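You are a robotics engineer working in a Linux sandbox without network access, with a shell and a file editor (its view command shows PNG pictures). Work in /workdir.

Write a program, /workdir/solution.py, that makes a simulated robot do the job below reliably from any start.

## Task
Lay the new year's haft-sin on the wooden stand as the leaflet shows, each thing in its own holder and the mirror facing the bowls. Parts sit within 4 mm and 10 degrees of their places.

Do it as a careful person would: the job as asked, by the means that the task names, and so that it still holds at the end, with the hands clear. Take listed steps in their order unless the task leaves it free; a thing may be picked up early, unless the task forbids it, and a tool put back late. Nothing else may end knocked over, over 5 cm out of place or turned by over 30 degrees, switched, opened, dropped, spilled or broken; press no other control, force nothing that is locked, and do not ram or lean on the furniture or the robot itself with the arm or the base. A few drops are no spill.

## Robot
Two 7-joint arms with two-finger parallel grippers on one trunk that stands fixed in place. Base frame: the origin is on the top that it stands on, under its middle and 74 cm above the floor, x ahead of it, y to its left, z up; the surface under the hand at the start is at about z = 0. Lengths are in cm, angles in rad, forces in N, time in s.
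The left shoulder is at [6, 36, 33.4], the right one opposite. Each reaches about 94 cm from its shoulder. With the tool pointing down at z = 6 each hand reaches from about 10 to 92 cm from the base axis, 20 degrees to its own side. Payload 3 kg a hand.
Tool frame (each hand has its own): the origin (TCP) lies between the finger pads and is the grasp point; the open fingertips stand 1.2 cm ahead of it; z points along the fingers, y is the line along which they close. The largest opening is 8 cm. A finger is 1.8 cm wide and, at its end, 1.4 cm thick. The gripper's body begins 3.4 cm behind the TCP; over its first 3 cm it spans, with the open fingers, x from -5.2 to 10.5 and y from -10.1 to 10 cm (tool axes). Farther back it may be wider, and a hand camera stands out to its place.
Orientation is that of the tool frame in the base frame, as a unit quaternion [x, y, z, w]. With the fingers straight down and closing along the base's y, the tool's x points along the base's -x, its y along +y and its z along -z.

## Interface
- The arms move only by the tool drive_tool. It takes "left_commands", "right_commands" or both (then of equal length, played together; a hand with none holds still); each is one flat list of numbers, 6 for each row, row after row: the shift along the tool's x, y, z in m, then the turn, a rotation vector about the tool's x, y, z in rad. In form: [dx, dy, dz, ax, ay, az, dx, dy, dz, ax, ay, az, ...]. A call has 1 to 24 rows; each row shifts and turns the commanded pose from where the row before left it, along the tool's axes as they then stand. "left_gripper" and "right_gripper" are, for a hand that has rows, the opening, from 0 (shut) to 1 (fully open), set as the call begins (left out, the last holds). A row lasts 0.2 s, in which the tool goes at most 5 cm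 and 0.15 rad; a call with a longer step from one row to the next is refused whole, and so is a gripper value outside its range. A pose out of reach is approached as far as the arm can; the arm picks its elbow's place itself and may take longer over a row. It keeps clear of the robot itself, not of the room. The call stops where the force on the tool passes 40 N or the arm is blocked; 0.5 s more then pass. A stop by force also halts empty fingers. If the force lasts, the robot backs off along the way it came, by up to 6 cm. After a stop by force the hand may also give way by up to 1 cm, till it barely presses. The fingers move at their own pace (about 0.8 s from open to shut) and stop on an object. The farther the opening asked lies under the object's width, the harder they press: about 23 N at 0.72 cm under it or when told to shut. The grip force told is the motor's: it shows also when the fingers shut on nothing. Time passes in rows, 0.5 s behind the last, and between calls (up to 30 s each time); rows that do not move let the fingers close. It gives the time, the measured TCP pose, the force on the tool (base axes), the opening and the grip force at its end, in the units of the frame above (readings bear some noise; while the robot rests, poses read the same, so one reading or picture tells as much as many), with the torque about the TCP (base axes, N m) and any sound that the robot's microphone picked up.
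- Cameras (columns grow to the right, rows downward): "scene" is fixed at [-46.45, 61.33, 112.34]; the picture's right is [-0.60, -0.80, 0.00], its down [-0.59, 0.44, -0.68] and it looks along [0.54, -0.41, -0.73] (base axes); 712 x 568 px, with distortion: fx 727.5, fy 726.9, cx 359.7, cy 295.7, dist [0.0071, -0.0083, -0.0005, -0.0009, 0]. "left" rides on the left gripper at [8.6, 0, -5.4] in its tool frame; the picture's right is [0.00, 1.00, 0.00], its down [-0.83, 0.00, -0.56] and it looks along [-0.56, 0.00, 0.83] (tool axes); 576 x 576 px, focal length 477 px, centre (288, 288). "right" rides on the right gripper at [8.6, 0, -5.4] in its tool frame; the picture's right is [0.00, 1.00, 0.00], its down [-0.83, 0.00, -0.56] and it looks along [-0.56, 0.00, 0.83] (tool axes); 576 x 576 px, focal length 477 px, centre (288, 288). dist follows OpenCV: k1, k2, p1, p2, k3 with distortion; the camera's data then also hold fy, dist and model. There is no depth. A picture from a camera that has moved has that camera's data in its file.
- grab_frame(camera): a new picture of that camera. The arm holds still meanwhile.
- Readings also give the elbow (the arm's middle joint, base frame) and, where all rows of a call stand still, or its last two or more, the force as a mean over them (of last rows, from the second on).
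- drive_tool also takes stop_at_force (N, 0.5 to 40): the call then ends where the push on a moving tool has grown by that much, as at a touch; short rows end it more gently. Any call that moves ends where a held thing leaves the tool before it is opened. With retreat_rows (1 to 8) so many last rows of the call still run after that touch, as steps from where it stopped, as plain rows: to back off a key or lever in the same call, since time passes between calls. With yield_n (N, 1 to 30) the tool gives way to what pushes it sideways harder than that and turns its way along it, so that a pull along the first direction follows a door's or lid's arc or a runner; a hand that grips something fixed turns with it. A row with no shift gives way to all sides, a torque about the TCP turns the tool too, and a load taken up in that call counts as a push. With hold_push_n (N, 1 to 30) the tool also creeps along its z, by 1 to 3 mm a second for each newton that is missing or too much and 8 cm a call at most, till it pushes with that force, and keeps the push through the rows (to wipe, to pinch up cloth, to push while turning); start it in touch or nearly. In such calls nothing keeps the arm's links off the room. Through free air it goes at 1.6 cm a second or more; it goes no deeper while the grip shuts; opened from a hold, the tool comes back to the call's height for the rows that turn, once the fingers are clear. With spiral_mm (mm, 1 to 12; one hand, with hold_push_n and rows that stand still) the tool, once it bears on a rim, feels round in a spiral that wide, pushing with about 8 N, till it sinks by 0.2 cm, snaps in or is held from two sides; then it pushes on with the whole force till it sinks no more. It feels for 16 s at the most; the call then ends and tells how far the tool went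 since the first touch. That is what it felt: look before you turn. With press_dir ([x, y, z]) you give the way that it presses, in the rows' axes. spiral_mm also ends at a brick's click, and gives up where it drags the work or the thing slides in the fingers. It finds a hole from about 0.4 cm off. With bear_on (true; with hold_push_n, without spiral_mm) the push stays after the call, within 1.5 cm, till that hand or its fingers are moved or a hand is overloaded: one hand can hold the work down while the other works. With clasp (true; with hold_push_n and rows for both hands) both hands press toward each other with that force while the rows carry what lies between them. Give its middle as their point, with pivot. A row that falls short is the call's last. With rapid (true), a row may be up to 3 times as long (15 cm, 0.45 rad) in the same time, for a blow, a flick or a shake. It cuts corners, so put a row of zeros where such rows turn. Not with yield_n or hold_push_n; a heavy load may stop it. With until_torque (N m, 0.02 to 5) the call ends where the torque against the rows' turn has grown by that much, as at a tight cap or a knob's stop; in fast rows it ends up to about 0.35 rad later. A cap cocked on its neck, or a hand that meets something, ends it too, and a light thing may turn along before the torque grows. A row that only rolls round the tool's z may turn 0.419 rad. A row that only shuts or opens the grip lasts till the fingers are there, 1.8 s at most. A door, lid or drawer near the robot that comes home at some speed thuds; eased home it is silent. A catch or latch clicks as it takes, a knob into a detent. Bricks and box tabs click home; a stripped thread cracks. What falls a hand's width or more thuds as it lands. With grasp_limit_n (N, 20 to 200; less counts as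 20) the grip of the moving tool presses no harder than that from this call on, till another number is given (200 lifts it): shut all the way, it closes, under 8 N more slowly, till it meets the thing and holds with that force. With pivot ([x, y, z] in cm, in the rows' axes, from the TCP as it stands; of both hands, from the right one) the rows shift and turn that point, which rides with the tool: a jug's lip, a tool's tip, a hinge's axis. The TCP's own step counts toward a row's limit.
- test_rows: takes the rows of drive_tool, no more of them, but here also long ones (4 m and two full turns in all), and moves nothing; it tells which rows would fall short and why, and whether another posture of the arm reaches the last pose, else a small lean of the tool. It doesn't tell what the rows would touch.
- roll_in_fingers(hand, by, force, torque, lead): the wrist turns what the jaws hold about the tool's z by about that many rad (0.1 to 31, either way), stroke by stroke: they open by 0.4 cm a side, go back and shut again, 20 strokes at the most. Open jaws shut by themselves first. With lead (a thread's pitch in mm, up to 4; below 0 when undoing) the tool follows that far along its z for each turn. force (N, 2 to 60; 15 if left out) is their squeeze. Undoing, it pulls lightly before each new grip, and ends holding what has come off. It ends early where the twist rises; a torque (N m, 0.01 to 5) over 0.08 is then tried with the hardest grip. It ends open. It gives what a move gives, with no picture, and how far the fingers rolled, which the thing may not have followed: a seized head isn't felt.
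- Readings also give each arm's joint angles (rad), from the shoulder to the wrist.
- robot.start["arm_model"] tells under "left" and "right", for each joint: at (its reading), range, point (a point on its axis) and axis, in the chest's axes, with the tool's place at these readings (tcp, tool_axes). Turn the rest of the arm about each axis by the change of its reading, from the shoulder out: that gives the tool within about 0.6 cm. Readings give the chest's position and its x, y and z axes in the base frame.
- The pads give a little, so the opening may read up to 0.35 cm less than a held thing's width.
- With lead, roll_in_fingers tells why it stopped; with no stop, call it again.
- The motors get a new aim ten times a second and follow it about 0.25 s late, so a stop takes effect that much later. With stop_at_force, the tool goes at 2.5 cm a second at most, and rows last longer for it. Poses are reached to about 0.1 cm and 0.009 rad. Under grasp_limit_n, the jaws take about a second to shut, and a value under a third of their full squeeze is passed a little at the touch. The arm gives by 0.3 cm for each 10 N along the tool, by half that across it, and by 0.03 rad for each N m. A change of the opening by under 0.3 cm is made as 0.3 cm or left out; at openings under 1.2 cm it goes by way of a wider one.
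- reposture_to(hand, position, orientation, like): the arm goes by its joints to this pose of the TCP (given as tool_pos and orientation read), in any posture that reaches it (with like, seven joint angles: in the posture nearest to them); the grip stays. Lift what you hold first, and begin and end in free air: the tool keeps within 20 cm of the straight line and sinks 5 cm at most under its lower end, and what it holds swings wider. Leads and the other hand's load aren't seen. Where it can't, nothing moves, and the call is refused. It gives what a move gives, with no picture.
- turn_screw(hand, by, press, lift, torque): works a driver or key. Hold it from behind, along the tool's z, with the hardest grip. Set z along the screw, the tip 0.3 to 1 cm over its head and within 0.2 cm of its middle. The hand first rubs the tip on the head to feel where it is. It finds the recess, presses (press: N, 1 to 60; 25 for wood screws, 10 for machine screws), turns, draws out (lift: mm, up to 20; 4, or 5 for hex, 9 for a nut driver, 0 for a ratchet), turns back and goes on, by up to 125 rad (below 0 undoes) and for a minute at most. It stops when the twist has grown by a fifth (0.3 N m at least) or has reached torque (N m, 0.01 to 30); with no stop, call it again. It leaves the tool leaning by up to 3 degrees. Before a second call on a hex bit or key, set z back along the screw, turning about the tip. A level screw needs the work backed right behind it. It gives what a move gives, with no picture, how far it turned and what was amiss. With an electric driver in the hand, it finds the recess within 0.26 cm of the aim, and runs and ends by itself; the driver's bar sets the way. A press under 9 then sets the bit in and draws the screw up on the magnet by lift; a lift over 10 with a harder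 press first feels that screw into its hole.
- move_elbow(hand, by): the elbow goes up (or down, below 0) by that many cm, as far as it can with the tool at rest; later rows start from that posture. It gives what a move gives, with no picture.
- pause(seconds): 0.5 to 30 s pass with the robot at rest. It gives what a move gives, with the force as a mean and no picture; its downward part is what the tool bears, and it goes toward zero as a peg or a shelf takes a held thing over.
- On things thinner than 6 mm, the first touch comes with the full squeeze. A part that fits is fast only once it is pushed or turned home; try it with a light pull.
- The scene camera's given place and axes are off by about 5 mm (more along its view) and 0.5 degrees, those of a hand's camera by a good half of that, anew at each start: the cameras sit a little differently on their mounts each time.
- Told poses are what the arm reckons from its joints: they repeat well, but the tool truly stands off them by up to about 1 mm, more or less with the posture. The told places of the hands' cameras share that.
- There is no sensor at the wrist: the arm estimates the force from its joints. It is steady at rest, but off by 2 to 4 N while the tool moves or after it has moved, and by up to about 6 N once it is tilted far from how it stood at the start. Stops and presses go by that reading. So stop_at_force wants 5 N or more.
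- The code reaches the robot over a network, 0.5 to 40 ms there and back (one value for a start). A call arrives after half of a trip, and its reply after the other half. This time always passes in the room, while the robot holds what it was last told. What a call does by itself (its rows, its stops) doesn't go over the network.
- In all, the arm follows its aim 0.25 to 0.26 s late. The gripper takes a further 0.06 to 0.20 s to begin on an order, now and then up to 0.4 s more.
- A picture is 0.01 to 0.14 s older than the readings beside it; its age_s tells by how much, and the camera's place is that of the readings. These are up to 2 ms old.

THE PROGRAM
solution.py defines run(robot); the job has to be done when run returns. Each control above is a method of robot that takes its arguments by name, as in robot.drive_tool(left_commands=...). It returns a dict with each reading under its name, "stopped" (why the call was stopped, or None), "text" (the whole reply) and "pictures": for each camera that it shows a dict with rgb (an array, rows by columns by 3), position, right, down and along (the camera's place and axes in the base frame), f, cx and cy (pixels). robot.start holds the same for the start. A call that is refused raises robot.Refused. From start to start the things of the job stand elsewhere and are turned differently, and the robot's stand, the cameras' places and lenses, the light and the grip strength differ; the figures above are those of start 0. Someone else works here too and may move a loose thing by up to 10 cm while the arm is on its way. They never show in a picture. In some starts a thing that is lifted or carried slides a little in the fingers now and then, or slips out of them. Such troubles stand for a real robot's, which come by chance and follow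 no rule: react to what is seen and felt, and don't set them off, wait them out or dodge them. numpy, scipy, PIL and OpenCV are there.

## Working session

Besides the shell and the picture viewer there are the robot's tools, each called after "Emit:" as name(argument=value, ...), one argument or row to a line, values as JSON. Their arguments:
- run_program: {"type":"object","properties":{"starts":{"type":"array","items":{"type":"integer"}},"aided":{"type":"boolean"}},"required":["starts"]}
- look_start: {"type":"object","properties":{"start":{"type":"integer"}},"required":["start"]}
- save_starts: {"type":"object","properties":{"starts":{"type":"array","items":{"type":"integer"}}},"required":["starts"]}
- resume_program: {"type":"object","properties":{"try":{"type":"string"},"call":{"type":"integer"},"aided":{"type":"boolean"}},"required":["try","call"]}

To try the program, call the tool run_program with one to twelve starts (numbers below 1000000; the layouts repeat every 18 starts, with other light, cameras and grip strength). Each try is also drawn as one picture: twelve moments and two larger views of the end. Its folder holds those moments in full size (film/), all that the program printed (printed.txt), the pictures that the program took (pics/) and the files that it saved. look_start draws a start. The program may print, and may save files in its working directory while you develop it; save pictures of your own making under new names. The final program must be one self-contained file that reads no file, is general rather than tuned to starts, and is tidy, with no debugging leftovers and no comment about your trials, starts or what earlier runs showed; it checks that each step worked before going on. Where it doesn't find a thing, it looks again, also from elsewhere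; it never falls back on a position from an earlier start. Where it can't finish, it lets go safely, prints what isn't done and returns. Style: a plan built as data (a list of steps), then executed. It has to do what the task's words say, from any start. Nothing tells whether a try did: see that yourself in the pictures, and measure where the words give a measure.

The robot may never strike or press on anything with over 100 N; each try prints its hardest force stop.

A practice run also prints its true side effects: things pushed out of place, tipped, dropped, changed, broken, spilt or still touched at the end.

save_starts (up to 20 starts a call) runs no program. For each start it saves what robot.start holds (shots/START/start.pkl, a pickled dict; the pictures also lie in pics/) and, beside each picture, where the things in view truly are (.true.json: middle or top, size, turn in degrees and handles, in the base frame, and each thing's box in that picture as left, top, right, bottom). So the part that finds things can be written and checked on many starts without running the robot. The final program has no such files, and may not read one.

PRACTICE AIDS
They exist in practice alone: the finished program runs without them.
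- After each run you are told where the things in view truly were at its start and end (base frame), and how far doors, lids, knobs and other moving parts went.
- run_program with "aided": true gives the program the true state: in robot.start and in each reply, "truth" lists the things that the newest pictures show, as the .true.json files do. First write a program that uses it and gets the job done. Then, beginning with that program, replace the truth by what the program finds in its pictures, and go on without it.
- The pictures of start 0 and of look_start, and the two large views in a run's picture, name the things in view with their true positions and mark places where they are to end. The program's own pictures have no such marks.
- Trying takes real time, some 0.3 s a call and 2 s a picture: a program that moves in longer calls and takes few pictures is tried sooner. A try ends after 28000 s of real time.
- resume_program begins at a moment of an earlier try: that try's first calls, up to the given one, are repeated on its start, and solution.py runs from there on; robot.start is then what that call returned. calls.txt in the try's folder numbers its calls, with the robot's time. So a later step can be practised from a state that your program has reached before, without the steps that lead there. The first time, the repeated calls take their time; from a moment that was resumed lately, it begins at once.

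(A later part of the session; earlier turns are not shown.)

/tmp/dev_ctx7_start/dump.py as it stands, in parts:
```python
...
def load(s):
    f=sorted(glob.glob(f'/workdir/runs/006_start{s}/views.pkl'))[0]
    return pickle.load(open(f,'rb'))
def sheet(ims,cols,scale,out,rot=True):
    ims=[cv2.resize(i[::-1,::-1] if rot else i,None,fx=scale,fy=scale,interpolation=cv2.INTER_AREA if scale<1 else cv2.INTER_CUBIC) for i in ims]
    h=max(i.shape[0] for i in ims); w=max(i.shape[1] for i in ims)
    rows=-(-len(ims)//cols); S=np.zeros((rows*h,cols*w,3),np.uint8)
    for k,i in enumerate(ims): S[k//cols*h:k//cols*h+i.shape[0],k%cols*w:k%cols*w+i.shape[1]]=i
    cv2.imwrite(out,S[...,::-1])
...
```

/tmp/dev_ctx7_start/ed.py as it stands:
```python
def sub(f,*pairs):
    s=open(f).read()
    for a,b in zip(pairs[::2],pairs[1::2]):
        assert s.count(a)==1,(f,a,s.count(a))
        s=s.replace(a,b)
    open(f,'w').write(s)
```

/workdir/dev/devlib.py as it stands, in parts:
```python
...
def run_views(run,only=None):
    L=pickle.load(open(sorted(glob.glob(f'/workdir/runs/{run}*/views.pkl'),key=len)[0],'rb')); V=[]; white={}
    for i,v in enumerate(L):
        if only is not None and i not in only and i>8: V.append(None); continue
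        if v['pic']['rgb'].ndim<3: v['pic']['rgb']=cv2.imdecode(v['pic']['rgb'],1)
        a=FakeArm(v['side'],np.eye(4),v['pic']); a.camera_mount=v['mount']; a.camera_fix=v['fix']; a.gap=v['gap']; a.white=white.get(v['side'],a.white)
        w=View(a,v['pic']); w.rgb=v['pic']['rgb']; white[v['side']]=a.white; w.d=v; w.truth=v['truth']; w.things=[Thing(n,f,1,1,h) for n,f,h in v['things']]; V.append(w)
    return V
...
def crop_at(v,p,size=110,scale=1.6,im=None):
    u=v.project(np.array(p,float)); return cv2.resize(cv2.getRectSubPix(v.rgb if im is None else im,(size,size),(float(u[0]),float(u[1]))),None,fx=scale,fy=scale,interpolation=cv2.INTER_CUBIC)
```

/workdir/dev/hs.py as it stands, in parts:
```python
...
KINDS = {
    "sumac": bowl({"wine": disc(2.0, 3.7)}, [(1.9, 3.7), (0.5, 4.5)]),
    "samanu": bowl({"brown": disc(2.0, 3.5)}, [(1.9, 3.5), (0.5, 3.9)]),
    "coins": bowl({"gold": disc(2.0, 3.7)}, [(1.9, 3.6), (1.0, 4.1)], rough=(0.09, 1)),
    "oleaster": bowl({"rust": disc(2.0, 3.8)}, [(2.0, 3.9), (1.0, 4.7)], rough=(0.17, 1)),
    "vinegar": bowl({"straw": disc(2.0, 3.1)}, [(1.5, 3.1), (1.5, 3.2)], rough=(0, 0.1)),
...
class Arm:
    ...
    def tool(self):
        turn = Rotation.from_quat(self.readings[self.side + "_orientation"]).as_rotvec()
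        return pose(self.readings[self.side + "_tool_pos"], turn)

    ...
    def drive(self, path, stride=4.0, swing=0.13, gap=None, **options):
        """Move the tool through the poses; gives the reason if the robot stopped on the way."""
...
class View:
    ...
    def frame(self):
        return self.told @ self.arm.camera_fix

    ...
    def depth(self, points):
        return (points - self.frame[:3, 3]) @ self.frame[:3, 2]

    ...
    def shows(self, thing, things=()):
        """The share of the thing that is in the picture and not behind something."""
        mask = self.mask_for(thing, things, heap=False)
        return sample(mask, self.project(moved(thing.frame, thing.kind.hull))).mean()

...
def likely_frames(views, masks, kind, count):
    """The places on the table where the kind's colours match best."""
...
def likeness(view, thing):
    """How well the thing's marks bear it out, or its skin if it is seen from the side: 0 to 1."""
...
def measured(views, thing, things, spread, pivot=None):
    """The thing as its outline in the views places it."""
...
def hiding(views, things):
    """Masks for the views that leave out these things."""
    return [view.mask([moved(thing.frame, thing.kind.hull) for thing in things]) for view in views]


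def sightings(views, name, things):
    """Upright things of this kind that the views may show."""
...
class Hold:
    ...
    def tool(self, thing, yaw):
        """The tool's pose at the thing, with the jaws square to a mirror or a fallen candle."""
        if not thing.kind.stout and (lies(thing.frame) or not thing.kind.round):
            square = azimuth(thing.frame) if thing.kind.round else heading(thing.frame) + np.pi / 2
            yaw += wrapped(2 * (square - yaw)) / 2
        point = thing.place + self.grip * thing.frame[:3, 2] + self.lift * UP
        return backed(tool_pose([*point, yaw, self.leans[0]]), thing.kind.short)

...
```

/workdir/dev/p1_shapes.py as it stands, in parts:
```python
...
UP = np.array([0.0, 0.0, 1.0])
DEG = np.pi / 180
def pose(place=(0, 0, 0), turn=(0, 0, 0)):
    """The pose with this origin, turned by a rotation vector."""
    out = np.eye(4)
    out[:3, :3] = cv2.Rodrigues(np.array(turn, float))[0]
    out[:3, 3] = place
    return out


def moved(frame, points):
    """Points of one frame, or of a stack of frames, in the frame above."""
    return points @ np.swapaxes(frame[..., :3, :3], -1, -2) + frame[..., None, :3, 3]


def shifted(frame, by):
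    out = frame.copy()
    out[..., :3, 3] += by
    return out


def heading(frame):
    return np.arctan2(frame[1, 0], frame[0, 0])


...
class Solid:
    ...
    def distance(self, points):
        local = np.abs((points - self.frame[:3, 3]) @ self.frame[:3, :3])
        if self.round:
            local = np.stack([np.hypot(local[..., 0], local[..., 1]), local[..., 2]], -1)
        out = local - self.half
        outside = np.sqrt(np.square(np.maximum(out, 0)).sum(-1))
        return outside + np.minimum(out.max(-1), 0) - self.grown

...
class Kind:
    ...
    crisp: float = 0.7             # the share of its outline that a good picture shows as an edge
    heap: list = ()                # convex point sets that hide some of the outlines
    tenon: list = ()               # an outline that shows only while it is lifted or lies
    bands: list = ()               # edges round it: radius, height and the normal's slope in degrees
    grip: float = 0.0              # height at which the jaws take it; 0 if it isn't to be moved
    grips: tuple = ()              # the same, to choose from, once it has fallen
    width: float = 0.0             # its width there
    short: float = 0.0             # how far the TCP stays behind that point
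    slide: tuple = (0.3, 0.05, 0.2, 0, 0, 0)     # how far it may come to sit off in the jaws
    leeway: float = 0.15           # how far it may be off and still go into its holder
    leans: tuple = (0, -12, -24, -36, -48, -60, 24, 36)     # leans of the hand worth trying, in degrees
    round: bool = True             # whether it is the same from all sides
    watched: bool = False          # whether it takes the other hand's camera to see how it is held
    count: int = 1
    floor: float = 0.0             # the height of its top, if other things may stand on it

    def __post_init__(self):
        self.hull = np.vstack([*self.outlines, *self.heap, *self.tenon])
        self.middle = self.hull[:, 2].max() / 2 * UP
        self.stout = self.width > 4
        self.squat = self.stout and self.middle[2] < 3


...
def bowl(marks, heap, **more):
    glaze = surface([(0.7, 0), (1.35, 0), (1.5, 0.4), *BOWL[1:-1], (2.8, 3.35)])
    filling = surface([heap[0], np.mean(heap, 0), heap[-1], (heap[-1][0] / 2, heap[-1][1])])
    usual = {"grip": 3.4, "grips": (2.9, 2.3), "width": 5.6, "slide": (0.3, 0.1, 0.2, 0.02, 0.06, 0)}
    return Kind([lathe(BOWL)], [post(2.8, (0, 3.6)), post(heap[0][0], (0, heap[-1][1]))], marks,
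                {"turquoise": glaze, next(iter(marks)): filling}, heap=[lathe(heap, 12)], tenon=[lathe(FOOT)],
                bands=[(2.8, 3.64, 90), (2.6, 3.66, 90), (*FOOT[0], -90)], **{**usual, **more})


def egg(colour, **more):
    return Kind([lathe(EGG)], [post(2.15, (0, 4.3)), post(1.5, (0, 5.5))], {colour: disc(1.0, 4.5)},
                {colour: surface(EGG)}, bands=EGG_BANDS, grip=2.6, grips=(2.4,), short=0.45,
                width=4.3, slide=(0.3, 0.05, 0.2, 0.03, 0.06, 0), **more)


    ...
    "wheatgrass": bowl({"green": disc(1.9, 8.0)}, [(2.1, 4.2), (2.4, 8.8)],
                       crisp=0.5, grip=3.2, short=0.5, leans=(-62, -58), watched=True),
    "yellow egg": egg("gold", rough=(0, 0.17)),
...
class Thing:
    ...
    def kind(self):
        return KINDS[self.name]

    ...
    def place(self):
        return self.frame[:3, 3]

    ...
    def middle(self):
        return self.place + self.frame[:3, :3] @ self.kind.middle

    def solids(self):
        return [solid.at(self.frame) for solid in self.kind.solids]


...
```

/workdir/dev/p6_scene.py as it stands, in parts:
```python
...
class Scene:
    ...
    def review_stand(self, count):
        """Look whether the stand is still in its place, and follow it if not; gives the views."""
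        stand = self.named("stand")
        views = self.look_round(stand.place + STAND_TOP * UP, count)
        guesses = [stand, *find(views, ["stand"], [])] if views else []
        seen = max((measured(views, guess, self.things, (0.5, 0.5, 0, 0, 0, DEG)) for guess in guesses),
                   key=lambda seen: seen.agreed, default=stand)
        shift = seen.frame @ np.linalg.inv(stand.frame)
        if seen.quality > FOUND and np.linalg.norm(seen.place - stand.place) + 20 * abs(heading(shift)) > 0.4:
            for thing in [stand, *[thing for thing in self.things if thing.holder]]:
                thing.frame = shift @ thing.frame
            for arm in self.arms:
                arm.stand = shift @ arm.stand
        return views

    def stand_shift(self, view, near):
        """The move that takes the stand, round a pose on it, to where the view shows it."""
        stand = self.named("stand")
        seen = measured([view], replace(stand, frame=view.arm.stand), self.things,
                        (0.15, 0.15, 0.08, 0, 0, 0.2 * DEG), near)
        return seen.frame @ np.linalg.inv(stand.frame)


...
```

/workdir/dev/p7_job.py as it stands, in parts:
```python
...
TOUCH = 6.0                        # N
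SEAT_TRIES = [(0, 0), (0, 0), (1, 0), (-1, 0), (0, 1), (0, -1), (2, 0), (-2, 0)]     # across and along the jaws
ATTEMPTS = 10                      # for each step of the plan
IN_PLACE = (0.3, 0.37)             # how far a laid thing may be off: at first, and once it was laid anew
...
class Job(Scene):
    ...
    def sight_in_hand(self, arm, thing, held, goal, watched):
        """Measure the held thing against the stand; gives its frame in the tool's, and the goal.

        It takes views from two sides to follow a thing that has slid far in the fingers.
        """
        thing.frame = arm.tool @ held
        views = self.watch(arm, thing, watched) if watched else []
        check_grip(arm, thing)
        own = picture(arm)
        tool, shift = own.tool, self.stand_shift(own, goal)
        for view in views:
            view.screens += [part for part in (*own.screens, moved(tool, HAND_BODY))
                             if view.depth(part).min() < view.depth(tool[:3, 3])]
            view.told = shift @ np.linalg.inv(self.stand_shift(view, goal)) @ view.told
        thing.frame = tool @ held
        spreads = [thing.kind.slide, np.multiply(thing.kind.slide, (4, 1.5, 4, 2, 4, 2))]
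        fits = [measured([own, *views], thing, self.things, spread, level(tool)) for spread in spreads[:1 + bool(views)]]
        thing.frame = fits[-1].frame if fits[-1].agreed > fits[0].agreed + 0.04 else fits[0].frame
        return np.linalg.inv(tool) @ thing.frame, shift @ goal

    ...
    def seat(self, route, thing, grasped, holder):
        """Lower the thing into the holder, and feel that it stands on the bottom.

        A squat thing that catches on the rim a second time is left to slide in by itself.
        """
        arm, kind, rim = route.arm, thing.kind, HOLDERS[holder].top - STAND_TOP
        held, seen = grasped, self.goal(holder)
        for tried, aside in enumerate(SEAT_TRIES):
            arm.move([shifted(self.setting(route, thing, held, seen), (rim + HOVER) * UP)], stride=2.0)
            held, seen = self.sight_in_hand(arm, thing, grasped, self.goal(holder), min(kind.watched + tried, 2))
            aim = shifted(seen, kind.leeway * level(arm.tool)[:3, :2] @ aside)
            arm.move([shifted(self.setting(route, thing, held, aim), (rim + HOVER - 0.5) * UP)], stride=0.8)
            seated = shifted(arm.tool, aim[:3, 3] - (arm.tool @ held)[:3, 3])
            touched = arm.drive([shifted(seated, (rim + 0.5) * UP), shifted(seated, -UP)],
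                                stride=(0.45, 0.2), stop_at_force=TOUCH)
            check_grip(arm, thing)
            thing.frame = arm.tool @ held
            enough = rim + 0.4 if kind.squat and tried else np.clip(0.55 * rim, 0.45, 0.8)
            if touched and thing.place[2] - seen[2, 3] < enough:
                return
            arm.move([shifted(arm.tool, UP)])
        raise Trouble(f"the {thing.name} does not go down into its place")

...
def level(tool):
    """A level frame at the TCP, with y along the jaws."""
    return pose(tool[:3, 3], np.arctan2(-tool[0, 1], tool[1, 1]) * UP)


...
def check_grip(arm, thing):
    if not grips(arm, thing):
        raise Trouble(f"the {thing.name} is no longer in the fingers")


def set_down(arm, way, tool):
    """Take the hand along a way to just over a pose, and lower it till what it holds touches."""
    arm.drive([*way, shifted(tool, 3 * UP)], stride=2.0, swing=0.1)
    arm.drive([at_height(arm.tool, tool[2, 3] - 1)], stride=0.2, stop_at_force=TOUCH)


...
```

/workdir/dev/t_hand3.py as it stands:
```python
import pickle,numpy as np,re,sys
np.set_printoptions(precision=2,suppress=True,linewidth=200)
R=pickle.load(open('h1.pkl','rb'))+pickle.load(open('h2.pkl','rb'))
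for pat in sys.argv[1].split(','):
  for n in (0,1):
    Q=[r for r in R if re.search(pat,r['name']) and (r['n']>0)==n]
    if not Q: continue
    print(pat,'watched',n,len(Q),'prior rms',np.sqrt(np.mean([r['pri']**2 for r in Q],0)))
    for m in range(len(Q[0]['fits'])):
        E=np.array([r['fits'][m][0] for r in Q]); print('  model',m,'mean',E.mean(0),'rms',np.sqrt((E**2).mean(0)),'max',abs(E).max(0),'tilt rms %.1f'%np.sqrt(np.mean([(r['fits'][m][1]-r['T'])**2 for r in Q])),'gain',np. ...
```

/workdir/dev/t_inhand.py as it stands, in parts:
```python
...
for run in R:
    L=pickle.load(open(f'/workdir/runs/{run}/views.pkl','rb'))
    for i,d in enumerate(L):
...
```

```bash
cd /workdir/dev; export OMP_NUM_THREADS=1 OPENBLAS_NUM_THREADS=1
( python t_hand2.py 022,024,025 "mirror" "[(0.2,0.05,0.15,0.015,0.02,0.02),(0.8,0.075,0.6,0.03,0.08,0.04),(0.8,0.15,0.7,0.04,0.15,0.04)]" h1.pkl & python t_hand2.py 022,024,025 "candle" "[(0.1,0.05,0.15,0.02,0.05,0),(0.4,0.075,0.6,0.04,0.2,0),(0.8,0.15,0.7,0.04,0.15,0)]" h2.pkl; wait ) 2>&1 | tail -5
python - <<'E'
import pickle,numpy as np
np.set_printoptions(precision=2,suppress=True,linewidth=200)
for r in pickle.load(open('h1.pkl','rb'))+pickle.load(open('h2.pkl','rb')):
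    if r['n']: print(r['run'],r['name'][:3],r['n'],'pri',r['pri'],'T',r['T'],*[f"| {f[0]} t{f[1]:.1f} a{f[2]:.2f}" for f in r['fits']])
E
python t_hand3.py candle | head -4
```

```text
    V=run_views(run,only={i for c in C for i in c[2]})
  File "/workdir/dev/devlib.py", line 51, in run_views
    L=pickle.load(open(sorted(glob.glob(f'/workdir/runs/{run}*/views.pkl'),key=len)[0],'rb')); V=[]; white={}
                       ~~~~~~~~~~~~~~~~~~~~~~~~~~~~~~~~~~~~~~~~~~~~~~~~~~~~~~~~~~~~^^^
IndexError: list index out of range
24s0 sum 1 pri [ 0.3  -0.06 -0.25] T 6 | [ 0.19 -0.06 -0.25] t0.7 a0.65 | [ 0.18 -0.06 -0.25] t1.2 a0.60 | [ 0.18 -0.06 -0.23] t0.7 a0.66
24s11 coi 1 pri [ 0.13 -0.02  0.04] T 1 | [ 0.   -0.01  0.04] t0.1 a0.61 | [-0.   -0.02  0.04] t0.4 a0.60 | [-0.06  0.    0.11] t0.6 a0.66
24s7 sam 1 pri [-0.1   0.05  0.09] T 0 | [0.02 0.05 0.08] t1.1 a0.80 | [0.08 0.07 0.09] t2.1 a0.66 | [ 0.06  0.04 -0.05] t0.3 a0.83
24s7 sum 1 pri [-0.08  0.02  0.  ] T 1 | [-0.01  0.02  0.  ] t0.4 a0.81 | [-0.02  0.02  0.  ] t0.1 a0.82 | [-0.    0.01 -0.06] t0.0 a0.85
24s7 coi 1 pri [ 0.15 -0.    0.05] T 0 | [ 0.09 -0.02  0.05] t1.2 a0.62 | [ 0.11 -0.03  0.05] t0.9 a0.55 | [-0.03  0.01  0.07] t2.3 a0.56
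25s13 gar 1 pri [-0.16 -0.04  0.17] T 6 | [ 0.   -0.1   0.17] t2.0 a0.61 | [ 0.   -0.11  0.17] t3.3 a0.59 | [ 0.02 -0.1   0.12] t3.6 a0.59
25s13 vin 1 pri [-0.03 -0.04  0.01] T 1 | [ 0.03 -0.02  0.01] t0.9 a0.63 | [ 0.01 -0.    0.01] t0.6 a0.59 | [ 0.16 -0.01 -0.15] t1.3 a0.62
25s13 ole 1 pri [-0.02  0.02 -0.04] T 2 | [ 0.04 -0.02 -0.04] t0.6 a0.60 | [-0.   -0.02 -0.04] t1.9 a0.59 | [0.01 0.03 0.06] t0.9 a0.74
25s13 ole 1 pri [0.06 0.06 0.08] T 1 | [0.07 0.01 0.08] t1.4 a0.60 | [0.06 0.01 0.08] t1.6 a0.52 | [0.06 0.04 0.09] t0.7 a0.58
25s14 sum 1 pri [ 0.1  -0.07 -0.08] T 0 | [ 0.08 -0.08 -0.08] t1.2 a0.83 | [ 0.1  -0.08 -0.08] t1.1 a0.79 | [ 0.06 -0.06 -0.02] t0.8 a0.90
25s14 ole 1 pri [-0.06  0.09  0.06] T 0 | [-0.02  0.09  0.06] t1.2 a0.59 | [0.01 0.09 0.06] t0.8 a0.60 | [-0.06  0.1   0.12] t1.2 a0.67
25s14 coi 1 pri [0.35 0.03 0.03] T 1 | [0.07 0.02 0.03] t0.9 a0.63 | [0.08 0.03 0.03] t1.1 a0.64 | [-0.04  0.02  0.1 ] t1.1 a0.71
25s15 gar 1 pri [-0.04  0.04  0.02] T 5 | [-0.05  0.03  0.03] t5.4 a0.73 | [-0.01  0.02  0.02] t2.1 a0.54 | [-0.05  0.04  0.06] t5.4 a0.78
25s8 gar 1 pri [-0.1  -0.04  0.47] T 10 | [-0.25 -0.13  0.47] t0.0 a0.39 | [-0.26 -0.12  0.47] t1.6 a0.40 | [-0.16 -0.12  0.39] t1.3 a0.42
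25s9 sam 1 pri [0.19 0.05 0.09] T 0 | [0.07 0.04 0.09] t0.0 a0.53 | [0.07 0.04 0.09] t0.0 a0.53 | [-0.03  0.03  0.16] t0.3 a0.73
25s9 coi 1 pri [ 0.01 -0.01  0.04] T 1 | [ 0.04 -0.    0.04] t1.3 a0.47 | [ 0.03 -0.01  0.04] t0.7 a0.37 | [0.04 0.   0.03] t1.4 a0.51
24s7 whe 1 pri [-0.06 -0.08 -0.67] T 3 | [-0.26 -0.06 -0.67] t0.8 a0.17 | [-0.26 -0.06 -0.67] t0.8 a0.18 | [-0.16 -0.06 -0.72] t0.9 a0.19
24s7 whe 1 pri [-0.12 -0.07 -0.65] T 4 | [-0.27 -0.14 -0.66] t2.1 a0.20 | [-0.28 -0.11 -0.65] t2.8 a0.20 | [-0.17 -0.11 -0.73] t2.0 a0.21
24s7 whe 1 pri [-0.1  -0.07 -0.65] T 3 | [-0.22 -0.09 -0.66] t2.5 a0.22 | [-0.22 -0.12 -0.65] t2.7 a0.20 | [-0.12 -0.09 -0.7 ] t2.9 a0.30
24s7 whe 1 pri [-0.12 -0.01 -0.66] T 3 | [-0.13 -0.02 -0.69] t3.1 a0.23 | [-0.2  -0.02 -0.66] t2.7 a0.21 | [-0.1  -0.04 -0.7 ] t2.9 a0.26
24s7 whe 1 pri [-0.21 -0.05 -0.73] T 4 | [-0.3  -0.09 -0.75] t2.8 a0.26 | [-0.23 -0.11 -0.73] t3.0 a0.19 | [-0.23 -0.07 -0.79] t2.7 a0.28
24s7 whe 1 pri [-0.16 -0.05 -0.69] T 3 | [-0.22 -0.08 -0.71] t3.8 a0.32 | [-0.15 -0.1  -0.69] t3.1 a0.22 | [-0.17 -0.08 -0.74] t3.8 a0.33
24s7 whe 1 pri [-0.16 -0.01 -0.71] T 3 | [-0.13 -0.01 -0.74] t4.5 a0.29 | [ 0.02 -0.02 -0.71] t2.7 a0.15 | [-0.16 -0.02 -0.74] t3.6 a0.25
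24s7 whe 1 pri [-0.09 -0.07 -0.74] T 1 | [-0.09 -0.07 -0.76] t5.3 a0.24 | [-0.07 -0.09 -0.74] t3.6 a0.23 | [-0.09 -0.07 -0.76] t5.2 a0.26
24s7 whe 1 pri [-0.15 -0.08 -0.65] T 3 | [-0.17 -0.1  -0.67] t4.4 a0.25 | [-0.15 -0.14 -0.65] t3.2 a0.27 | [-0.14 -0.11 -0.68] t3.7 a0.26
24s7 whe 1 pri [-0.17 -0.07 -0.7 ] T 4 | [-0.23 -0.11 -0.71] t2.4 a0.25 | [-0.23 -0.11 -0.7 ] t2.7 a0.23 | [-0.18 -0.1  -0.74] t2.4 a0.23
24s7 whe 1 pri [ 0.07  0.02 -0.08] T 2 | [ 0.31  0.1  -0.09] t1.6 a0.75 | [ 0.27  0.03 -0.08] t0.5 a0.59 | [ 0.16  0.06 -0.01] t2.0 a0.74
24s7 whe 1 pri [ 0.03 -0.08 -0.14] T 2 | [ 0.34  0.01 -0.15] t1.3 a0.69 | [ 0.37 -0.01 -0.14] t0.9 a0.66 | [ 0.15  0.   -0.03] t1.2 a0.74
24s7 whe 1 pri [ 0.02  0.05 -0.06] T 2 | [ 0.28  0.15 -0.07] t1.8 a0.75 | [ 0.3   0.12 -0.06] t0.9 a0.68 | [0.13 0.11 0.02] t1.8 a0.77
24s7 whe 1 pri [ 0.18 -0.04  0.33] T 2 | [-0.4   0.01  0.33] t2.1 a0.61 | [-0.39  0.01  0.33] t2.1 a0.62 | [-0.11  0.02  0.15] t1.7 a0.60
24s7 whe 1 pri [0.18 0.02 0.35] T 1 | [-0.47  0.04  0.35] t2.3 a0.66 | [-0.46  0.03  0.35] t2.2 a0.63 | [-0.12  0.05  0.16] t1.6 a0.63
24s7 whe 1 pri [ 0.16 -0.    0.37] T 1 | [-0.45  0.05  0.36] t2.7 a0.65 | [-0.45  0.05  0.37] t2.6 a0.65 | [-0.14  0.07  0.2 ] t2.0 a0.66
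24s7 whe 1 pri [0.2  0.01 0.39] T 1 | [-0.39  0.06  0.39] t3.1 a0.63 | [-0.37  0.06  0.39] t3.1 a0.62 | [-0.09  0.08  0.22] t2.7 a0.63
24s7 whe 1 pri [0.21 0.03 0.41] T 1 | [-0.41  0.07  0.41] t2.6 a0.64 | [-0.41  0.07  0.41] t2.6 a0.65 | [-0.1   0.08  0.22] t1.8 a0.68
24s7 whe 1 pri [0.12 0.02 0.32] T 0 | [-0.49  0.05  0.32] t3.4 a0.68 | [-0.48  0.04  0.32] t3.3 a0.66 | [-0.17  0.06  0.14] t2.9 a0.64
24s7 whe 1 pri [0.1  0.03 0.34] T 2 | [-0.49  0.06  0.35] t1.7 a0.70 | [-0.5   0.07  0.34] t1.9 a0.68 | [-0.19  0.07  0.14] t1.5 a0.63
24s8 whe 1 pri [-0.04  0.07 -0.03] T 1 | [ 0.23  0.08 -0.01] t3.1 a0.68 | [ 0.11  0.04 -0.03] t0.6 a0.57 | [0.14 0.08 0.01] t1.6 a0.71
25s12 whe 1 pri [-0.2  -0.04  0.  ] T 0 | [-0.2  -0.04  0.  ] t0.0 a0.00 | [-0.2  -0.04  0.  ] t0.0 a0.00 | [-0.2  -0.04  0.  ] t0.0 a0.00
25s13 whe 1 pri [-0.09 -0.02  0.01] T 0 | [ 0.07 -0.02 -0.  ] t0.8 a0.35 | [ 0.15 -0.    0.01] t0.7 a0.30 | [ 0.04 -0.02  0.01] t0.9 a0.30
25s13 whe 2 pri [-0.07 -0.04  0.12] T 5 | [ 0.02 -0.08  0.12] t6.1 a0.57 | [-0.   -0.09  0.12] t5.6 a0.58 | [-0.02 -0.05  0.18] t6.4 a0.61
25s14 whe 1 pri [-0.01  0.02 -0.05] T 0 | [ 0.24 -0.02 -0.06] t0.0 a0.30 | [ 0.26 -0.02 -0.05] t0.0 a0.35 | [0.12 0.   0.07] t0.0 a0.35
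25s14 whe 2 pri [-0.09  0.02 -0.05] T 1 | [ 0.17  0.01 -0.06] t0.5 a0.68 | [ 0.22 -0.01 -0.05] t0.7 a0.85 | [-0.03 -0.    0.1 ] t0.3 a0.84
25s15 whe 1 pri [-0.03  0.02 -0.  ] T 0 | [ 0.13 -0.03 -0.01] t0.0 a0.61 | [ 0.14 -0.04 -0.  ] t0.0 a0.58 | [-0.    0.    0.15] t0.9 a0.69
25s15 whe 2 pri [-0.    0.01 -0.08] T 1 | [ 0.16 -0.02 -0.08] t0.8 a0.48 | [ 0.14 -0.01 -0.08] t0.8 a0.47 | [ 0.06 -0.01  0.08] t0.9 a0.77
25s8 whe 1 pri [-0.12  0.04  0.01] T 0 | [-0.08  0.01 -0.  ] t1.8 a0.45 | [ 0.05 -0.01  0.01] t0.0 a0.45 | [-0.02  0.02  0.16] t0.0 a0.88
25s9 whe 1 pri [-0.03 -0.04  0.04] T 0 | [ 0.03 -0.07  0.05] t0.7 a0.35 | [ 0.02 -0.07  0.04] t0.0 a0.35 | [-0.04 -0.04  0.09] t0.3 a0.35
```

```bash
cd /workdir/dev; export OMP_NUM_THREADS=1 OPENBLAS_NUM_THREADS=1; rm h1.pkl h2.pkl
( python t_hand2.py 024,025 "mirror" "[(0.2,0.05,0.15,0.015,0.02,0.02),(0.8,0.075,0.6,0.03,0.08,0.04),(0.8,0.15,0.7,0.04,0.15,0.04)]" h1.pkl & python t_hand2.py 024,025 "candle" "[(0.1,0.05,0.15,0.02,0.05,0),(0.4,0.075,0.6,0.04,0.2,0),(0.8,0.15,0.7,0.04,0.15,0)]" h2.pkl; wait ) 2>&1 | tail -5
python - <<'E'
import pickle,numpy as np
np.set_printoptions(precision=2,suppress=True,linewidth=200)
for r in pickle.load(open('h1.pkl','rb'))+pickle.load(open('h2.pkl','rb')):
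    if r['n']: print(r['run'],r['name'][:3],r['n'],'pri',r['pri'],'T',r['T'],*[f"| {f[0]} t{f[1]:.1f} a{f[2]:.2f}" for f in r['fits']])
E
```

```text
24s0 mir 1 pri [0.06 0.01 0.01] T 0 | [-0.06  0.   -0.15] t0.7 a0.83 | [-0.06 -0.   -0.19] t0.7 a0.85 | [-0.07 -0.   -0.19] t0.7 a0.83
24s0 mir 1 pri [-0.03 -0.05 -0.01] T 0 | [-0.02 -0.01 -0.13] t0.7 a0.83 | [-0.03  0.02 -0.26] t0.5 a0.77 | [-0.03  0.02 -0.25] t0.5 a0.80
24s10 mir 1 pri [0.02 0.   0.04] T 0 | [ 0.05  0.   -0.03] t1.0 a0.69 | [ 0.02 -0.03 -0.14] t0.9 a0.76 | [ 0.04 -0.02 -0.11] t0.9 a0.74
24s11 mir 1 pri [-0.04  0.03  0.01] T 0 | [-0.05  0.05 -0.  ] t0.3 a0.78 | [-0.04  0.01 -0.12] t0.3 a0.76 | [-0.07  0.05  0.02] t0.4 a0.79
24s11 mir 1 pri [ 0.25  0.03 -0.03] T 0 | [ 0.04  0.02 -0.23] t0.5 a0.83 | [ 0.03  0.03 -0.28] t0.4 a0.84 | [ 0.01  0.04 -0.29] t0.2 a0.86
24s7 mir 1 pri [ 0.03 -0.06 -0.03] T 0 | [ 0.02 -0.11  0.03] t0.8 a0.85 | [ 0.02 -0.13  0.04] t0.8 a0.86 | [ 0.01 -0.13  0.04] t0.8 a0.84
24s8 mir 1 pri [ 0.17  0.01 -0.03] T 0 | [-0.02 -0.02  0.01] t0.2 a0.80 | [-0.02 -0.03  0.02] t0.3 a0.79 | [-0.02 -0.03  0.03] t0.3 a0.81
24s9 mir 1 pri [ 0.02 -0.02  0.05] T 0 | [-0.09  0.04  0.06] t0.9 a0.87 | [-0.09  0.04  0.07] t1.1 a0.87 | [-0.09  0.05  0.08] t1.2 a0.85
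24s9 mir 1 pri [ 0.05 -0.04  0.01] T 1 | [-0.06  0.02  0.01] t0.0 a0.83 | [-0.01 -0.04 -0.17] t0.4 a0.81 | [-0.01 -0.03 -0.17] t0.4 a0.81
25s12 mir 1 pri [-0.02 -0.01  0.1 ] T 0 | [0.04 0.01 0.05] t0.2 a0.82 | [0.04 0.01 0.04] t0.3 a0.86 | [0.04 0.02 0.04] t0.3 a0.86
25s13 mir 1 pri [ 0.   -0.05 -0.02] T 0 | [-0.01 -0.03  0.06] t0.0 a0.89 | [-0.01 -0.03  0.06] t0.0 a0.88 | [-0.06  0.06 -0.03] t0.6 a0.80
25s14 mir 1 pri [0.11 0.02 0.01] T 0 | [-0.09 -0.02  0.  ] t0.7 a0.81 | [-0.09 -0.03 -0.02] t0.7 a0.78 | [-0.09  0.07 -0.08] t0.7 a0.79
25s15 mir 1 pri [ 0.11  0.02 -0.01] T 0 | [ 0.02 -0.04 -0.01] t0.0 a0.83 | [ 0.02 -0.04 -0.01] t0.0 a0.82 | [ 0.02 -0.05 -0.02] t0.0 a0.83
25s15 mir 2 pri [ 0.05 -0.02  0.05] T 1 | [-0.06 -0.03  0.08] t0.0 a0.84 | [-0.06 -0.02  0.07] t0.0 a0.84 | [-0.06 -0.02  0.08] t0.0 a0.84
25s8 mir 1 pri [ 0.21  0.   -0.07] T 0 | [ 0.03 -0.05 -0.01] t0.9 a0.82 | [ 0.03 -0.05 -0.04] t0.9 a0.80 | [ 0.03 -0.06 -0.02] t0.9 a0.82
25s8 mir 1 pri [-0.19  0.02 -0.05] T 0 | [-0.07 -0.01 -0.02] t0.5 a0.82 | [-0.02  0.04  0.04] t0.8 a0.87 | [-0.02  0.03  0.03] t0.8 a0.86
25s8 mir 1 pri [ 0.27 -0.03  0.06] T 0 | [ 0.01 -0.    0.12] t0.9 a0.84 | [0.06 0.04 0.18] t1.1 a0.83 | [-0.05 -0.05  0.06] t0.8 a0.86
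25s8 mir 2 pri [ 0.28 -0.    0.03] T 0 | [-0.04 -0.06  0.03] t0.9 a0.70 | [-0.03 -0.06  0.02] t0.7 a0.74 | [-0.04 -0.08  0.03] t0.7 a0.71
25s8 mir 2 pri [ 0.32  0.05 -0.07] T 1 | [-0.01 -0.01 -0.03] t0.4 a0.76 | [-0.06 -0.02 -0.03] t0.4 a0.78 | [-0.06 -0.03 -0.04] t0.4 a0.81
25s9 mir 1 pri [ 0.05 -0.04  0.07] T 0 | [-0.06  0.01  0.07] t0.3 a0.93 | [-0.06  0.02  0.07] t0.3 a0.93 | [-0.03 -0.02  0.08] t0.4 a0.88
24s11 can 1 pri [-0.07  0.03  0.13] T 1 | [0.05 0.02 0.03] t0.9 a0.84 | [ 0.13  0.03 -0.1 ] t1.1 a0.90 | [0.17 0.01 0.07] t2.4 a0.94
```

```bash
cd /workdir/dev; python - <<'E'
from ed import sub
sub('p1_shapes.py',
'''"width": 5.6, "slide": (0.3, 0.1, 0.2, 0.02, 0.06, 0)}''','''"width": 5.6, "slide": (0.3, 0.1, 0, 0, 0.06, 0),
             "footed": True}''',
'''    round: bool = True             # whether it is the same from all sides
''','''    round: bool = True             # whether it is the same from all sides
    footed: bool = False           # whether it has a foot that can be felt round into its ring
''',
'''        self.squat = self.stout and self.middle[2] < 3
''','',
'''width=4.3, slide=(0.3, 0.05, 0.2, 0.03, 0.06, 0), **more)''','''width=4.3, slide=(0.3, 0.1, 0, 0, 0.06, 0), **more)''',
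'''    slide: tuple = (0.3, 0.05, 0.2, 0, 0, 0)     # how far''','''    slide: tuple = (0.3, 0.1, 0, 0, 0, 0)        # how far''',
'''crisp=0.5, grip=3.2, short=0.5, leans=(-62, -58), watched=True),''',
'''crisp=0.5, grip=3.2, short=0.5, slide=(0.3, 0.1, 0.2, 0.02, 0.06, 0),
                       leans=(-62, -58), watched=True),''')
sub('p7_job.py',
'''        It takes views from two sides to follow a thing that has slid far in the fingers.
''','''        The grasp tells its height better than the views do, unless those from two sides show that it has slid.
''',
'''        spreads = [thing.kind.slide, np.multiply(thing.kind.slide, (4, 1.5, 4, 2, 4, 2))]
        fits = [measured([own, *views], thing, self.things, spread, level(tool)) for spread in spreads[:1 + bool(views)]]
        thing.frame = fits[-1].frame if fits[-1].agreed > fits[0].agreed + 0.04 else fits[0].frame
''','''        seen = measured([own, *views], thing, self.things, thing.kind.slide, level(tool))
        seen.frame = shifted(seen.frame, (thing.middle - seen.middle) * UP)
        slid = measured([own, *views], thing, self.things, FAR_SLIDE, level(tool)) if views else seen
        thing.frame = slid.frame if slid.agreed > seen.agreed + 0.25 else seen.frame
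''',
'''ATTEMPTS = 10 ''','''FAR_SLIDE = (0.8, 0.15, 0.7, 0.04, 0.15, 0.04)         # how far a thing may have slid in the jaws
ATTEMPTS = 10 ''',
'''        """Lower the thing into the holder, and feel that it stands on the bottom.

        A squat thing that catches on the rim a second time is left to slide in by itself.
        """
''','''        """Lower the thing into the holder; where it does not go in, lift it, look again and try anew."""
''',
'''            seated = shifted(arm.tool, aim[:3, 3] - (arm.tool @ held)[:3, 3])
            touched = arm.drive([shifted(seated, (rim + 0.5) * UP), shifted(seated, -UP)],
                                stride=(0.45, 0.2), stop_at_force=TOUCH)
            check_grip(arm, thing)
            thing.frame = arm.tool @ held
            enough = rim + 0.4 if kind.squat and tried else np.clip(0.55 * rim, 0.45, 0.8)
            if touched and thing.place[2] - seen[2, 3] < enough:
                return
''','''            seated = insert(arm, shifted(arm.tool, aim[:3, 3] - (arm.tool @ held)[:3, 3]), rim, kind.footed)
            check_grip(arm, thing)
            thing.frame = arm.tool @ held
            if seated:
                return
''',
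'''def set_down(arm, way, tool):''','''def insert(arm, tool, rim, footed):
    """Lower the hand gently to a pose; tells whether its load came to stand there and not on the rim."""
    def height():
        return (arm.tool[2, 3] - tool[2, 3]) / rim

    touched = (arm.drive([shifted(tool, (rim + 0.3) * UP)], stride=0.4, stop_at_force=TOUCH)
               or arm.drive([shifted(tool, -0.8 * UP)], stride=(rim + 1.3) / 23, stop_at_force=TOUCH))
    if touched and footed and 0.3 < height() < 1.2:
        sank = arm.drive([arm.tool], hold_push_n=3, spiral_mm=5, press_dir=(-UP @ tool[:3, :3]).tolist())
        return height() < (0.55 if sank else 0.3)
    return touched and height() < 0.3


def set_down(arm, way, tool):''')
sub('p6_scene.py',
'''        seen = measured([view], replace(stand, frame=view.arm.stand), self.things,
                        (0.15, 0.15, 0.08, 0, 0, 0.2 * DEG), near)
        return seen.frame @ np.linalg.inv(stand.frame)
''','''        seen, pushed = (measured([view], replace(stand, frame=view.arm.stand), self.things,
                                 (size, size, 0.08, 0, 0, 1.4 * size * DEG), near) for size in (0.15, 0.4))
        return (pushed if pushed.agreed > seen.agreed + 0.1 else seen).frame @ np.linalg.inv(stand.frame)
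''',
'''20 * abs(heading(shift)) > 0.4:''','''20 * abs(heading(shift)) > 0.3:''')
E
./build.sh
cat > t_push.py <<'E'
# does stand_shift follow a pushed stand?
from devlib import *
import re
rng=np.random.default_rng(0); out=[]
for run in sys.argv[1:]:
    L=pickle.load(open(f'/workdir/runs/{run}/views.pkl','rb'))
    ids=[i for i,v in enumerate(L) if any(f[1]=='stand' and f[0]=='stand_shift' for f in v['fits'])][::2][:20]
    V=run_views(run,only=set(ids))
    for i in ids:
        v=V[i]; f=[f for f in v.d['fits'] if f[1]=='stand'][-1]; st=[t for t in v.things if t.name=='stand'][0]
        ray=v.frame[:3,2]; p=v.tool[:3,3]*(1,1,0)+(0,0,1.8)
        if st.solids()[0].distance(p)>0: p=st.place+(0,0,1.8)
        near=pose(p); row=[]
        for size in (0,.3,.5):
            a=rng.uniform(0,7); known=replace(st,frame=shifted(f[2],size*np.array([np.cos(a),np.sin(a),0])))
            s,w=(measured([v],known,v.things,(z,z,.08,0,0,1.4*z*DEG),near) for z in (.15,.4))
            e=lambda x:np.linalg.norm((moved(x.frame@np.linalg.inv(f[3]),p[None])[0]-p)[:2])
            row+=[e(s),e(w if w.agreed>s.agreed+.1 else s)]
        out.append(row)
out=np.array(out); print(len(out)); print(np.percentile(out,[50,80,95,100],axis=0))
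E
export OMP_NUM_THREADS=1 OPENBLAS_NUM_THREADS=1; time python t_push.py 025_start12 025_start13 025_start14 024_start0
```

```text
76
[[0.   0.   0.   0.   0.44 0.  ]
 [0.   0.   0.28 0.   0.51 0.02]
 [0.01 0.01 0.37 0.15 0.64 0.52]
 [0.18 0.18 0.6  0.43 0.71 0.96]]
real	1m28.915s
user	1m32.253s
sys	0m2.912s
```

```bash
cd /workdir/dev; grep -n -E "^survey|^LAY garlic|TROUBLE|SEARCH|FOUND|DROP|MAKE|NO TRAVEL|route garlic" ../runs/025_start13/trace.txt | cut -c1-260 | head -30; export OMP_NUM_THREADS=1 OPENBLAS_NUM_THREADS=1; python - <<'E'
import pickle,numpy as np
np.set_printoptions(precision=1,suppress=True,linewidth=200)
L=pickle.load(open('../runs/025_start13/views.pkl','rb')); last=None
for i,v in enumerate(L):
    g=[f[:3,3] for n,f,h in v['things'] if n=='garlic']; t=[x['centre'] for x in v['truth'] if x['name']=='garlic bowl']
    s=(str(g),)
    if s!=last or (t and i<30): print(i,v['side'],g,t)
    last=s
E
```

```text
1:survey t 113.7 views 18 [('coins', np.float64(0.44)), ('garlic', np.float64(0.42))] missing [] [33.31  9.99  0.    0.    0.    0.03] [-0.01 -0.12 -0.36  0.3   0.18  0.12] [-0.15  0.15 -0.28 -0.39 -0.22  0.09]
60:LAY garlic back left ring t 350.9 call 243
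61:  TROUBLE the garlic is not where it was seen t 374.5 call 254
65:  SEARCH ('garlic',) [32.49 34.27  2.  ]
66:  TROUBLE the right arm refused a move: it found no way there; nothing moved t 637.4 call 406
67:  TROUBLE the right arm refused a move: it found no way there; nothing moved t 640.4 call 408
68:  TROUBLE the right arm refused a move: it found no way there; nothing moved t 640.4 call 409
69:  TROUBLE the right arm refused a move: it found no way there; nothing moved t 642.4 call 411
70:  TROUBLE the right arm refused a move: it found no way there; nothing moved t 643.2 call 413
71:   NO TRAVEL right [ 0.44 -0.48  0.08  2.02  0.05  1.58  1.53] [ 0.43 -0.95  1.41  2.35  1.01  1.26  1.53]
72:  TROUBLE the right arm refused a move: it found no way there; nothing moved t 643.2 call 414
73:  TROUBLE the right arm refused a move: it found no way there; nothing moved t 644.3 call 416
74:  TROUBLE the right arm refused a move: it found no way there; nothing moved t 645.4 call 418
75:  TROUBLE the right arm refused a move: it found no way there; nothing moved t 647.3 call 420
76:  TROUBLE the right arm refused a move: it found no way there; nothing moved t 648.4 call 422
77:   NO TRAVEL right [ 0.28 -0.55  0.16  2.03  0.14  1.59  1.66] [ 0.28 -1.28  1.38  2.27  1.23  1.53  1.66]
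78:  TROUBLE the right arm refused a move: it found no way there; nothing moved t 648.4 call 423
79:  TROUBLE the right arm refused a move: it found no way there; nothing moved t 649.4 call 425
80:  TROUBLE the right arm refused a move: it found no way there; nothing moved t 650.3 call 427
81:  TROUBLE the right arm refused a move: it found no way there; nothing moved t 651.9 call 429
82:  TROUBLE the right arm refused a move: it found no way there; nothing moved t 652.7 call 431
83:   NO TRAVEL right [ 0.33 -0.5   0.1   2.01  0.08  1.59  1.54] [ 0.36 -1.18  1.28  2.16  1.09  1.58  1.55]
84:  TROUBLE the right arm refused a move: it found no way there; nothing moved t 652.7 call 432
85:  TROUBLE the right arm refused a move: it found no way there; nothing moved t 653.6 call 434
86:  TROUBLE the right arm refused a move: it found no way there; nothing moved t 654.6 call 436
87:  TROUBLE the right arm refused a move: it found no way there; nothing moved t 655.6 call 438
88:  TROUBLE the right arm refused a move: it found no way there; nothing moved t 656.4 call 440
89:   NO TRAVEL right [ 0.18 -0.5   0.1   2.01  0.08  1.6   1.88] [ 0.21 -1.3   1.38  2.23  1.24  1.55  1.89]
90:  TROUBLE the right arm refused a move: it found no way there; nothing moved t 656.4 call 441
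91:  TROUBLE the right arm refused a move: it found no way there; nothing moved t 657.3 call 443
0 left [] [[14.3, -16.3, 2.9]]
1 left [] [[14.3, -16.3, 2.9]]
2 left [] [[14.3, -16.3, 2.9]]
3 left [] [[14.3, -16.3, 2.9]]
4 right [] [[14.3, -16.3, 2.9]]
5 right [] [[14.3, -16.3, 2.9]]
6 right [] [[14.3, -16.3, 2.9]]
7 right [] [[14.3, -16.3, 2.9]]
8 right [] [[14.3, -16.3, 2.9]]
9 right [] [[14.3, -16.3, 2.9]]
10 right [] [[14.3, -16.3, 2.9]]
11 right [] [[14.3, -16.3, 2.9]]
12 left [] [[14.3, -16.3, 2.9]]
13 left [] [[14.3, -16.3, 2.9]]
14 left [] [[14.3, -16.3, 2.9]]
15 left [] [[14.3, -16.3, 2.9]]
16 left [] [[14.3, -16.3, 2.9]]
17 left [] [[14.3, -16.3, 2.9]]
18 left [array([32.5, 34.3,  0. ])] [[14.3, -16.3, 2.9]]
19 left [array([32.5, 34.3,  0. ])] [[14.3, -16.3, 2.9]]
20 right [array([32.5, 34.3,  0. ])] [[14.3, -16.3, 2.9]]
21 left [array([32.5, 34.3,  0. ])] [[14.3, -16.3, 2.9]]
22 left [array([32.5, 34.3,  0. ])] [[14.3, -16.3, 2.9]]
23 left [array([32.5, 34.3,  0. ])] [[14.3, -16.3, 2.9]]
24 left [array([32.5, 34.3,  0. ])] [[14.3, -16.3, 2.9]]
25 left [array([32.5, 34.3,  0. ])] [[14.3, -16.3, 2.9]]
26 left [array([32.5, 34.3,  0. ])] [[14.3, -16.3, 2.9]]
27 left [array([32.5, 34.3,  0. ])] [[14.3, -16.3, 2.9]]
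28 left [array([32.5, 34.3,  0. ])] [[14.3, -16.3, 2.9]]
29 left [array([32.5, 34.3,  0. ])] [[14.3, -16.3, 2.9]]
44 left [] [[14.3, -16.3, 2.9]]
135 left [array([ 14.3, -16.3,   0. ])] [[14.3, -16.3, 2.9]]
139 left [array([ 14.4, -16.3,   0. ])] [[14.3, -16.3, 2.9]]
140 left [array([34.5, 18.5,  5.1])] [[34.5, 18.5, 7.8]]
141 right [array([34.8, 18.2,  5.3])] [[34.6, 18.4, 8.0]]
143 left [array([34.5, 18.6,  2.4])] [[34.5, 18.4, 4.7]]
144 left [array([34.6, 18.5,  1.8])] [[34.5, 18.4, 4.7]]
```

```bash
cd /workdir/dev; export OMP_NUM_THREADS=1 OPENBLAS_NUM_THREADS=1; cat dump.py | tail -12; python - <<'E'
from devlib import *
V=run_views('025_start13',only=set(range(19)))
fix={s:[w for w in V[:19] if w.arm.side==s][-1].arm.camera_fix for s in('left','right')}
for v in V[:18]: v.arm.camera_fix=fix[v.arm.side]
things=V[18].things
ims=[]
for p in ((14.3,-16.3,0),(32.5,34.3,0)):
    th=Thing('garlic',pose(p)); k=0
    for i,v in enumerate(V[:18]):
        if v.shows(th)>.8 and k<6:
            s=measured([v],th,[t for t in things if t.name!='garlic'],(1,1,0,0,0,0))
            print(p,i,'like %.2f q%.2f a%.2f d%.0f'%(likeness(v,th),s.quality,s.agreed,v.depth(th.middle)),s.place); ims.append(crop_at(v,th.middle,100,1.8)); k+=1
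sheet(ims,6,1,'a.png')
print([(t.name,t.place[:2].round(1)) for t in things])
rest=[t for t in things if not t.kind.grip or t.name=='mirror']
print([(s.place[:2].round(1),round(s.quality,2)) for s in sightings(V[:16],'garlic',rest)])
print([f[:2,3] for f in likely_frames(V[:16],hiding(V[:16],[t for t in things if t.name in('leaflet','mirror')]),KINDS['garlic'],20)])
E
```

```text
import pickle,sys,glob,cv2,numpy as np
def load(s):
    f=sorted(glob.glob(f'/workdir/runs/006_start{s}/views.pkl'))[0]
    return pickle.load(open(f,'rb'))
def sheet(ims,cols,scale,out,rot=True):
    ims=[cv2.resize(i[::-1,::-1] if rot else i,None,fx=scale,fy=scale,interpolation=cv2.INTER_AREA if scale<1 else cv2.INTER_CUBIC) for i in ims]
    h=max(i.shape[0] for i in ims); w=max(i.shape[1] for i in ims)
    rows=-(-len(ims)//cols); S=np.zeros((rows*h,cols*w,3),np.uint8)
    for k,i in enumerate(ims): S[k//cols*h:k//cols*h+i.shape[0],k%cols*w:k%cols*w+i.shape[1]]=i
    cv2.imwrite(out,S[...,::-1])
if __name__=='__main__':
    L=load(int(sys.argv[1])); sheet([v['pic']['rgb'] for v in L],4,0.7,'a.png')
(14.3, -16.3, 0) 5 like 0.18 q0.18 a0.49 d53 [ 14.07 -16.19   0.  ]
(14.3, -16.3, 0) 6 like 0.55 q0.88 a0.64 d53 [ 14.15 -15.77   0.  ]
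(32.5, 34.3, 0) 0 like 0.00 q0.00 a0.10 d50 [31.95 32.7   0.  ]
(32.5, 34.3, 0) 1 like 0.00 q0.00 a0.11 d50 [33.61 32.82  0.  ]
(32.5, 34.3, 0) 2 like 0.50 q0.15 a0.20 d52 [32.12 32.98  0.  ]
(32.5, 34.3, 0) 3 like 0.00 q0.13 a0.23 d49 [33.87 33.75  0.  ]
(32.5, 34.3, 0) 10 like 0.00 q0.03 a0.09 d49 [30.44 34.38  0.  ]
(32.5, 34.3, 0) 12 like 0.00 q0.06 a0.13 d46 [30.59 32.84  0.  ]
[('stand', array([33.3, 10. ])), ('leaflet', array([ 55.4, -18.6])), ('rack', array([41.5, 44. ])), ('egg rest', array([ 43.1, -21.6])), ('mirror', array([42.9, 44.9])), ('sumac', array([17.7,  3.5])), ('oleaster', array([25.5, 35.5])), ('vinegar', array([ 30.6, -24.7])), ('blue egg', array([16.6, -5.9])), ('apple', array([25.1, 60. ])), ('candle', array([43.9, 37.8])), ('candle', array([37. , 48.8])), ('wheatgrass', array([54.1, 24.8])), ('yellow egg', array([49.4, -6.2])), ('samanu', array([15.2, 16. ])), ('coins', array([  2.7, -16.9])), ('garlic', array([32.5, 34.3]))]
[(array([ 76.8, -44.3]), np.float64(0.12)), (array([88.5,  1. ]), np.float64(0.0)), (array([89.8, -0.4]), np.float64(0.06)), (array([77.5,  5. ]), np.float64(0.17)), (array([37.3, 50.6]), np.float64(0.0)), (array([36.2, 52.3]), np.float64(0.06)), (array([ 14.2, -16.1]), np.float64(0.0)), (array([ 14.2, -15.7]), np.float64(0.66)), (array([ 14.1, -15.9]), np.float64(0.23)), (array([35.1, 47.9]), np.float64(0.06)), (array([36.3, 47.6]), np.float64(0.11)), (array([ 6.7, -3.3]), np.float64(0.11)), (array([ 5.2, -2.9]), np.float64(0.0)), (array([57.1, 24. ]), np.float64(0.22)), (array([56.5, 24. ]), np.float64(0.08)), (array([56.3, 24.8]), np.float64(0.0))]
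[array([ 77.5, -43.5]), array([88.5,  1. ]), array([78.5,  4.5]), array([-14.5, -36. ]), array([35.5, 52. ]), array([ 14.5, -15.5]), array([34. , 46.5]), array([ 6.5, -4. ]), array([58., 23.]), array([78., 54.]), array([78.5, 24.5]), array([ 80. , -41.5]), array([-1.,  5.]), array([78., 29.]), array([78. , 49.5]), array([13. , 18.5]), array([54., 29.]), array([27.5, 38.5]), array([23.5, 32.5]), array([ 84. , -40.5])]
```

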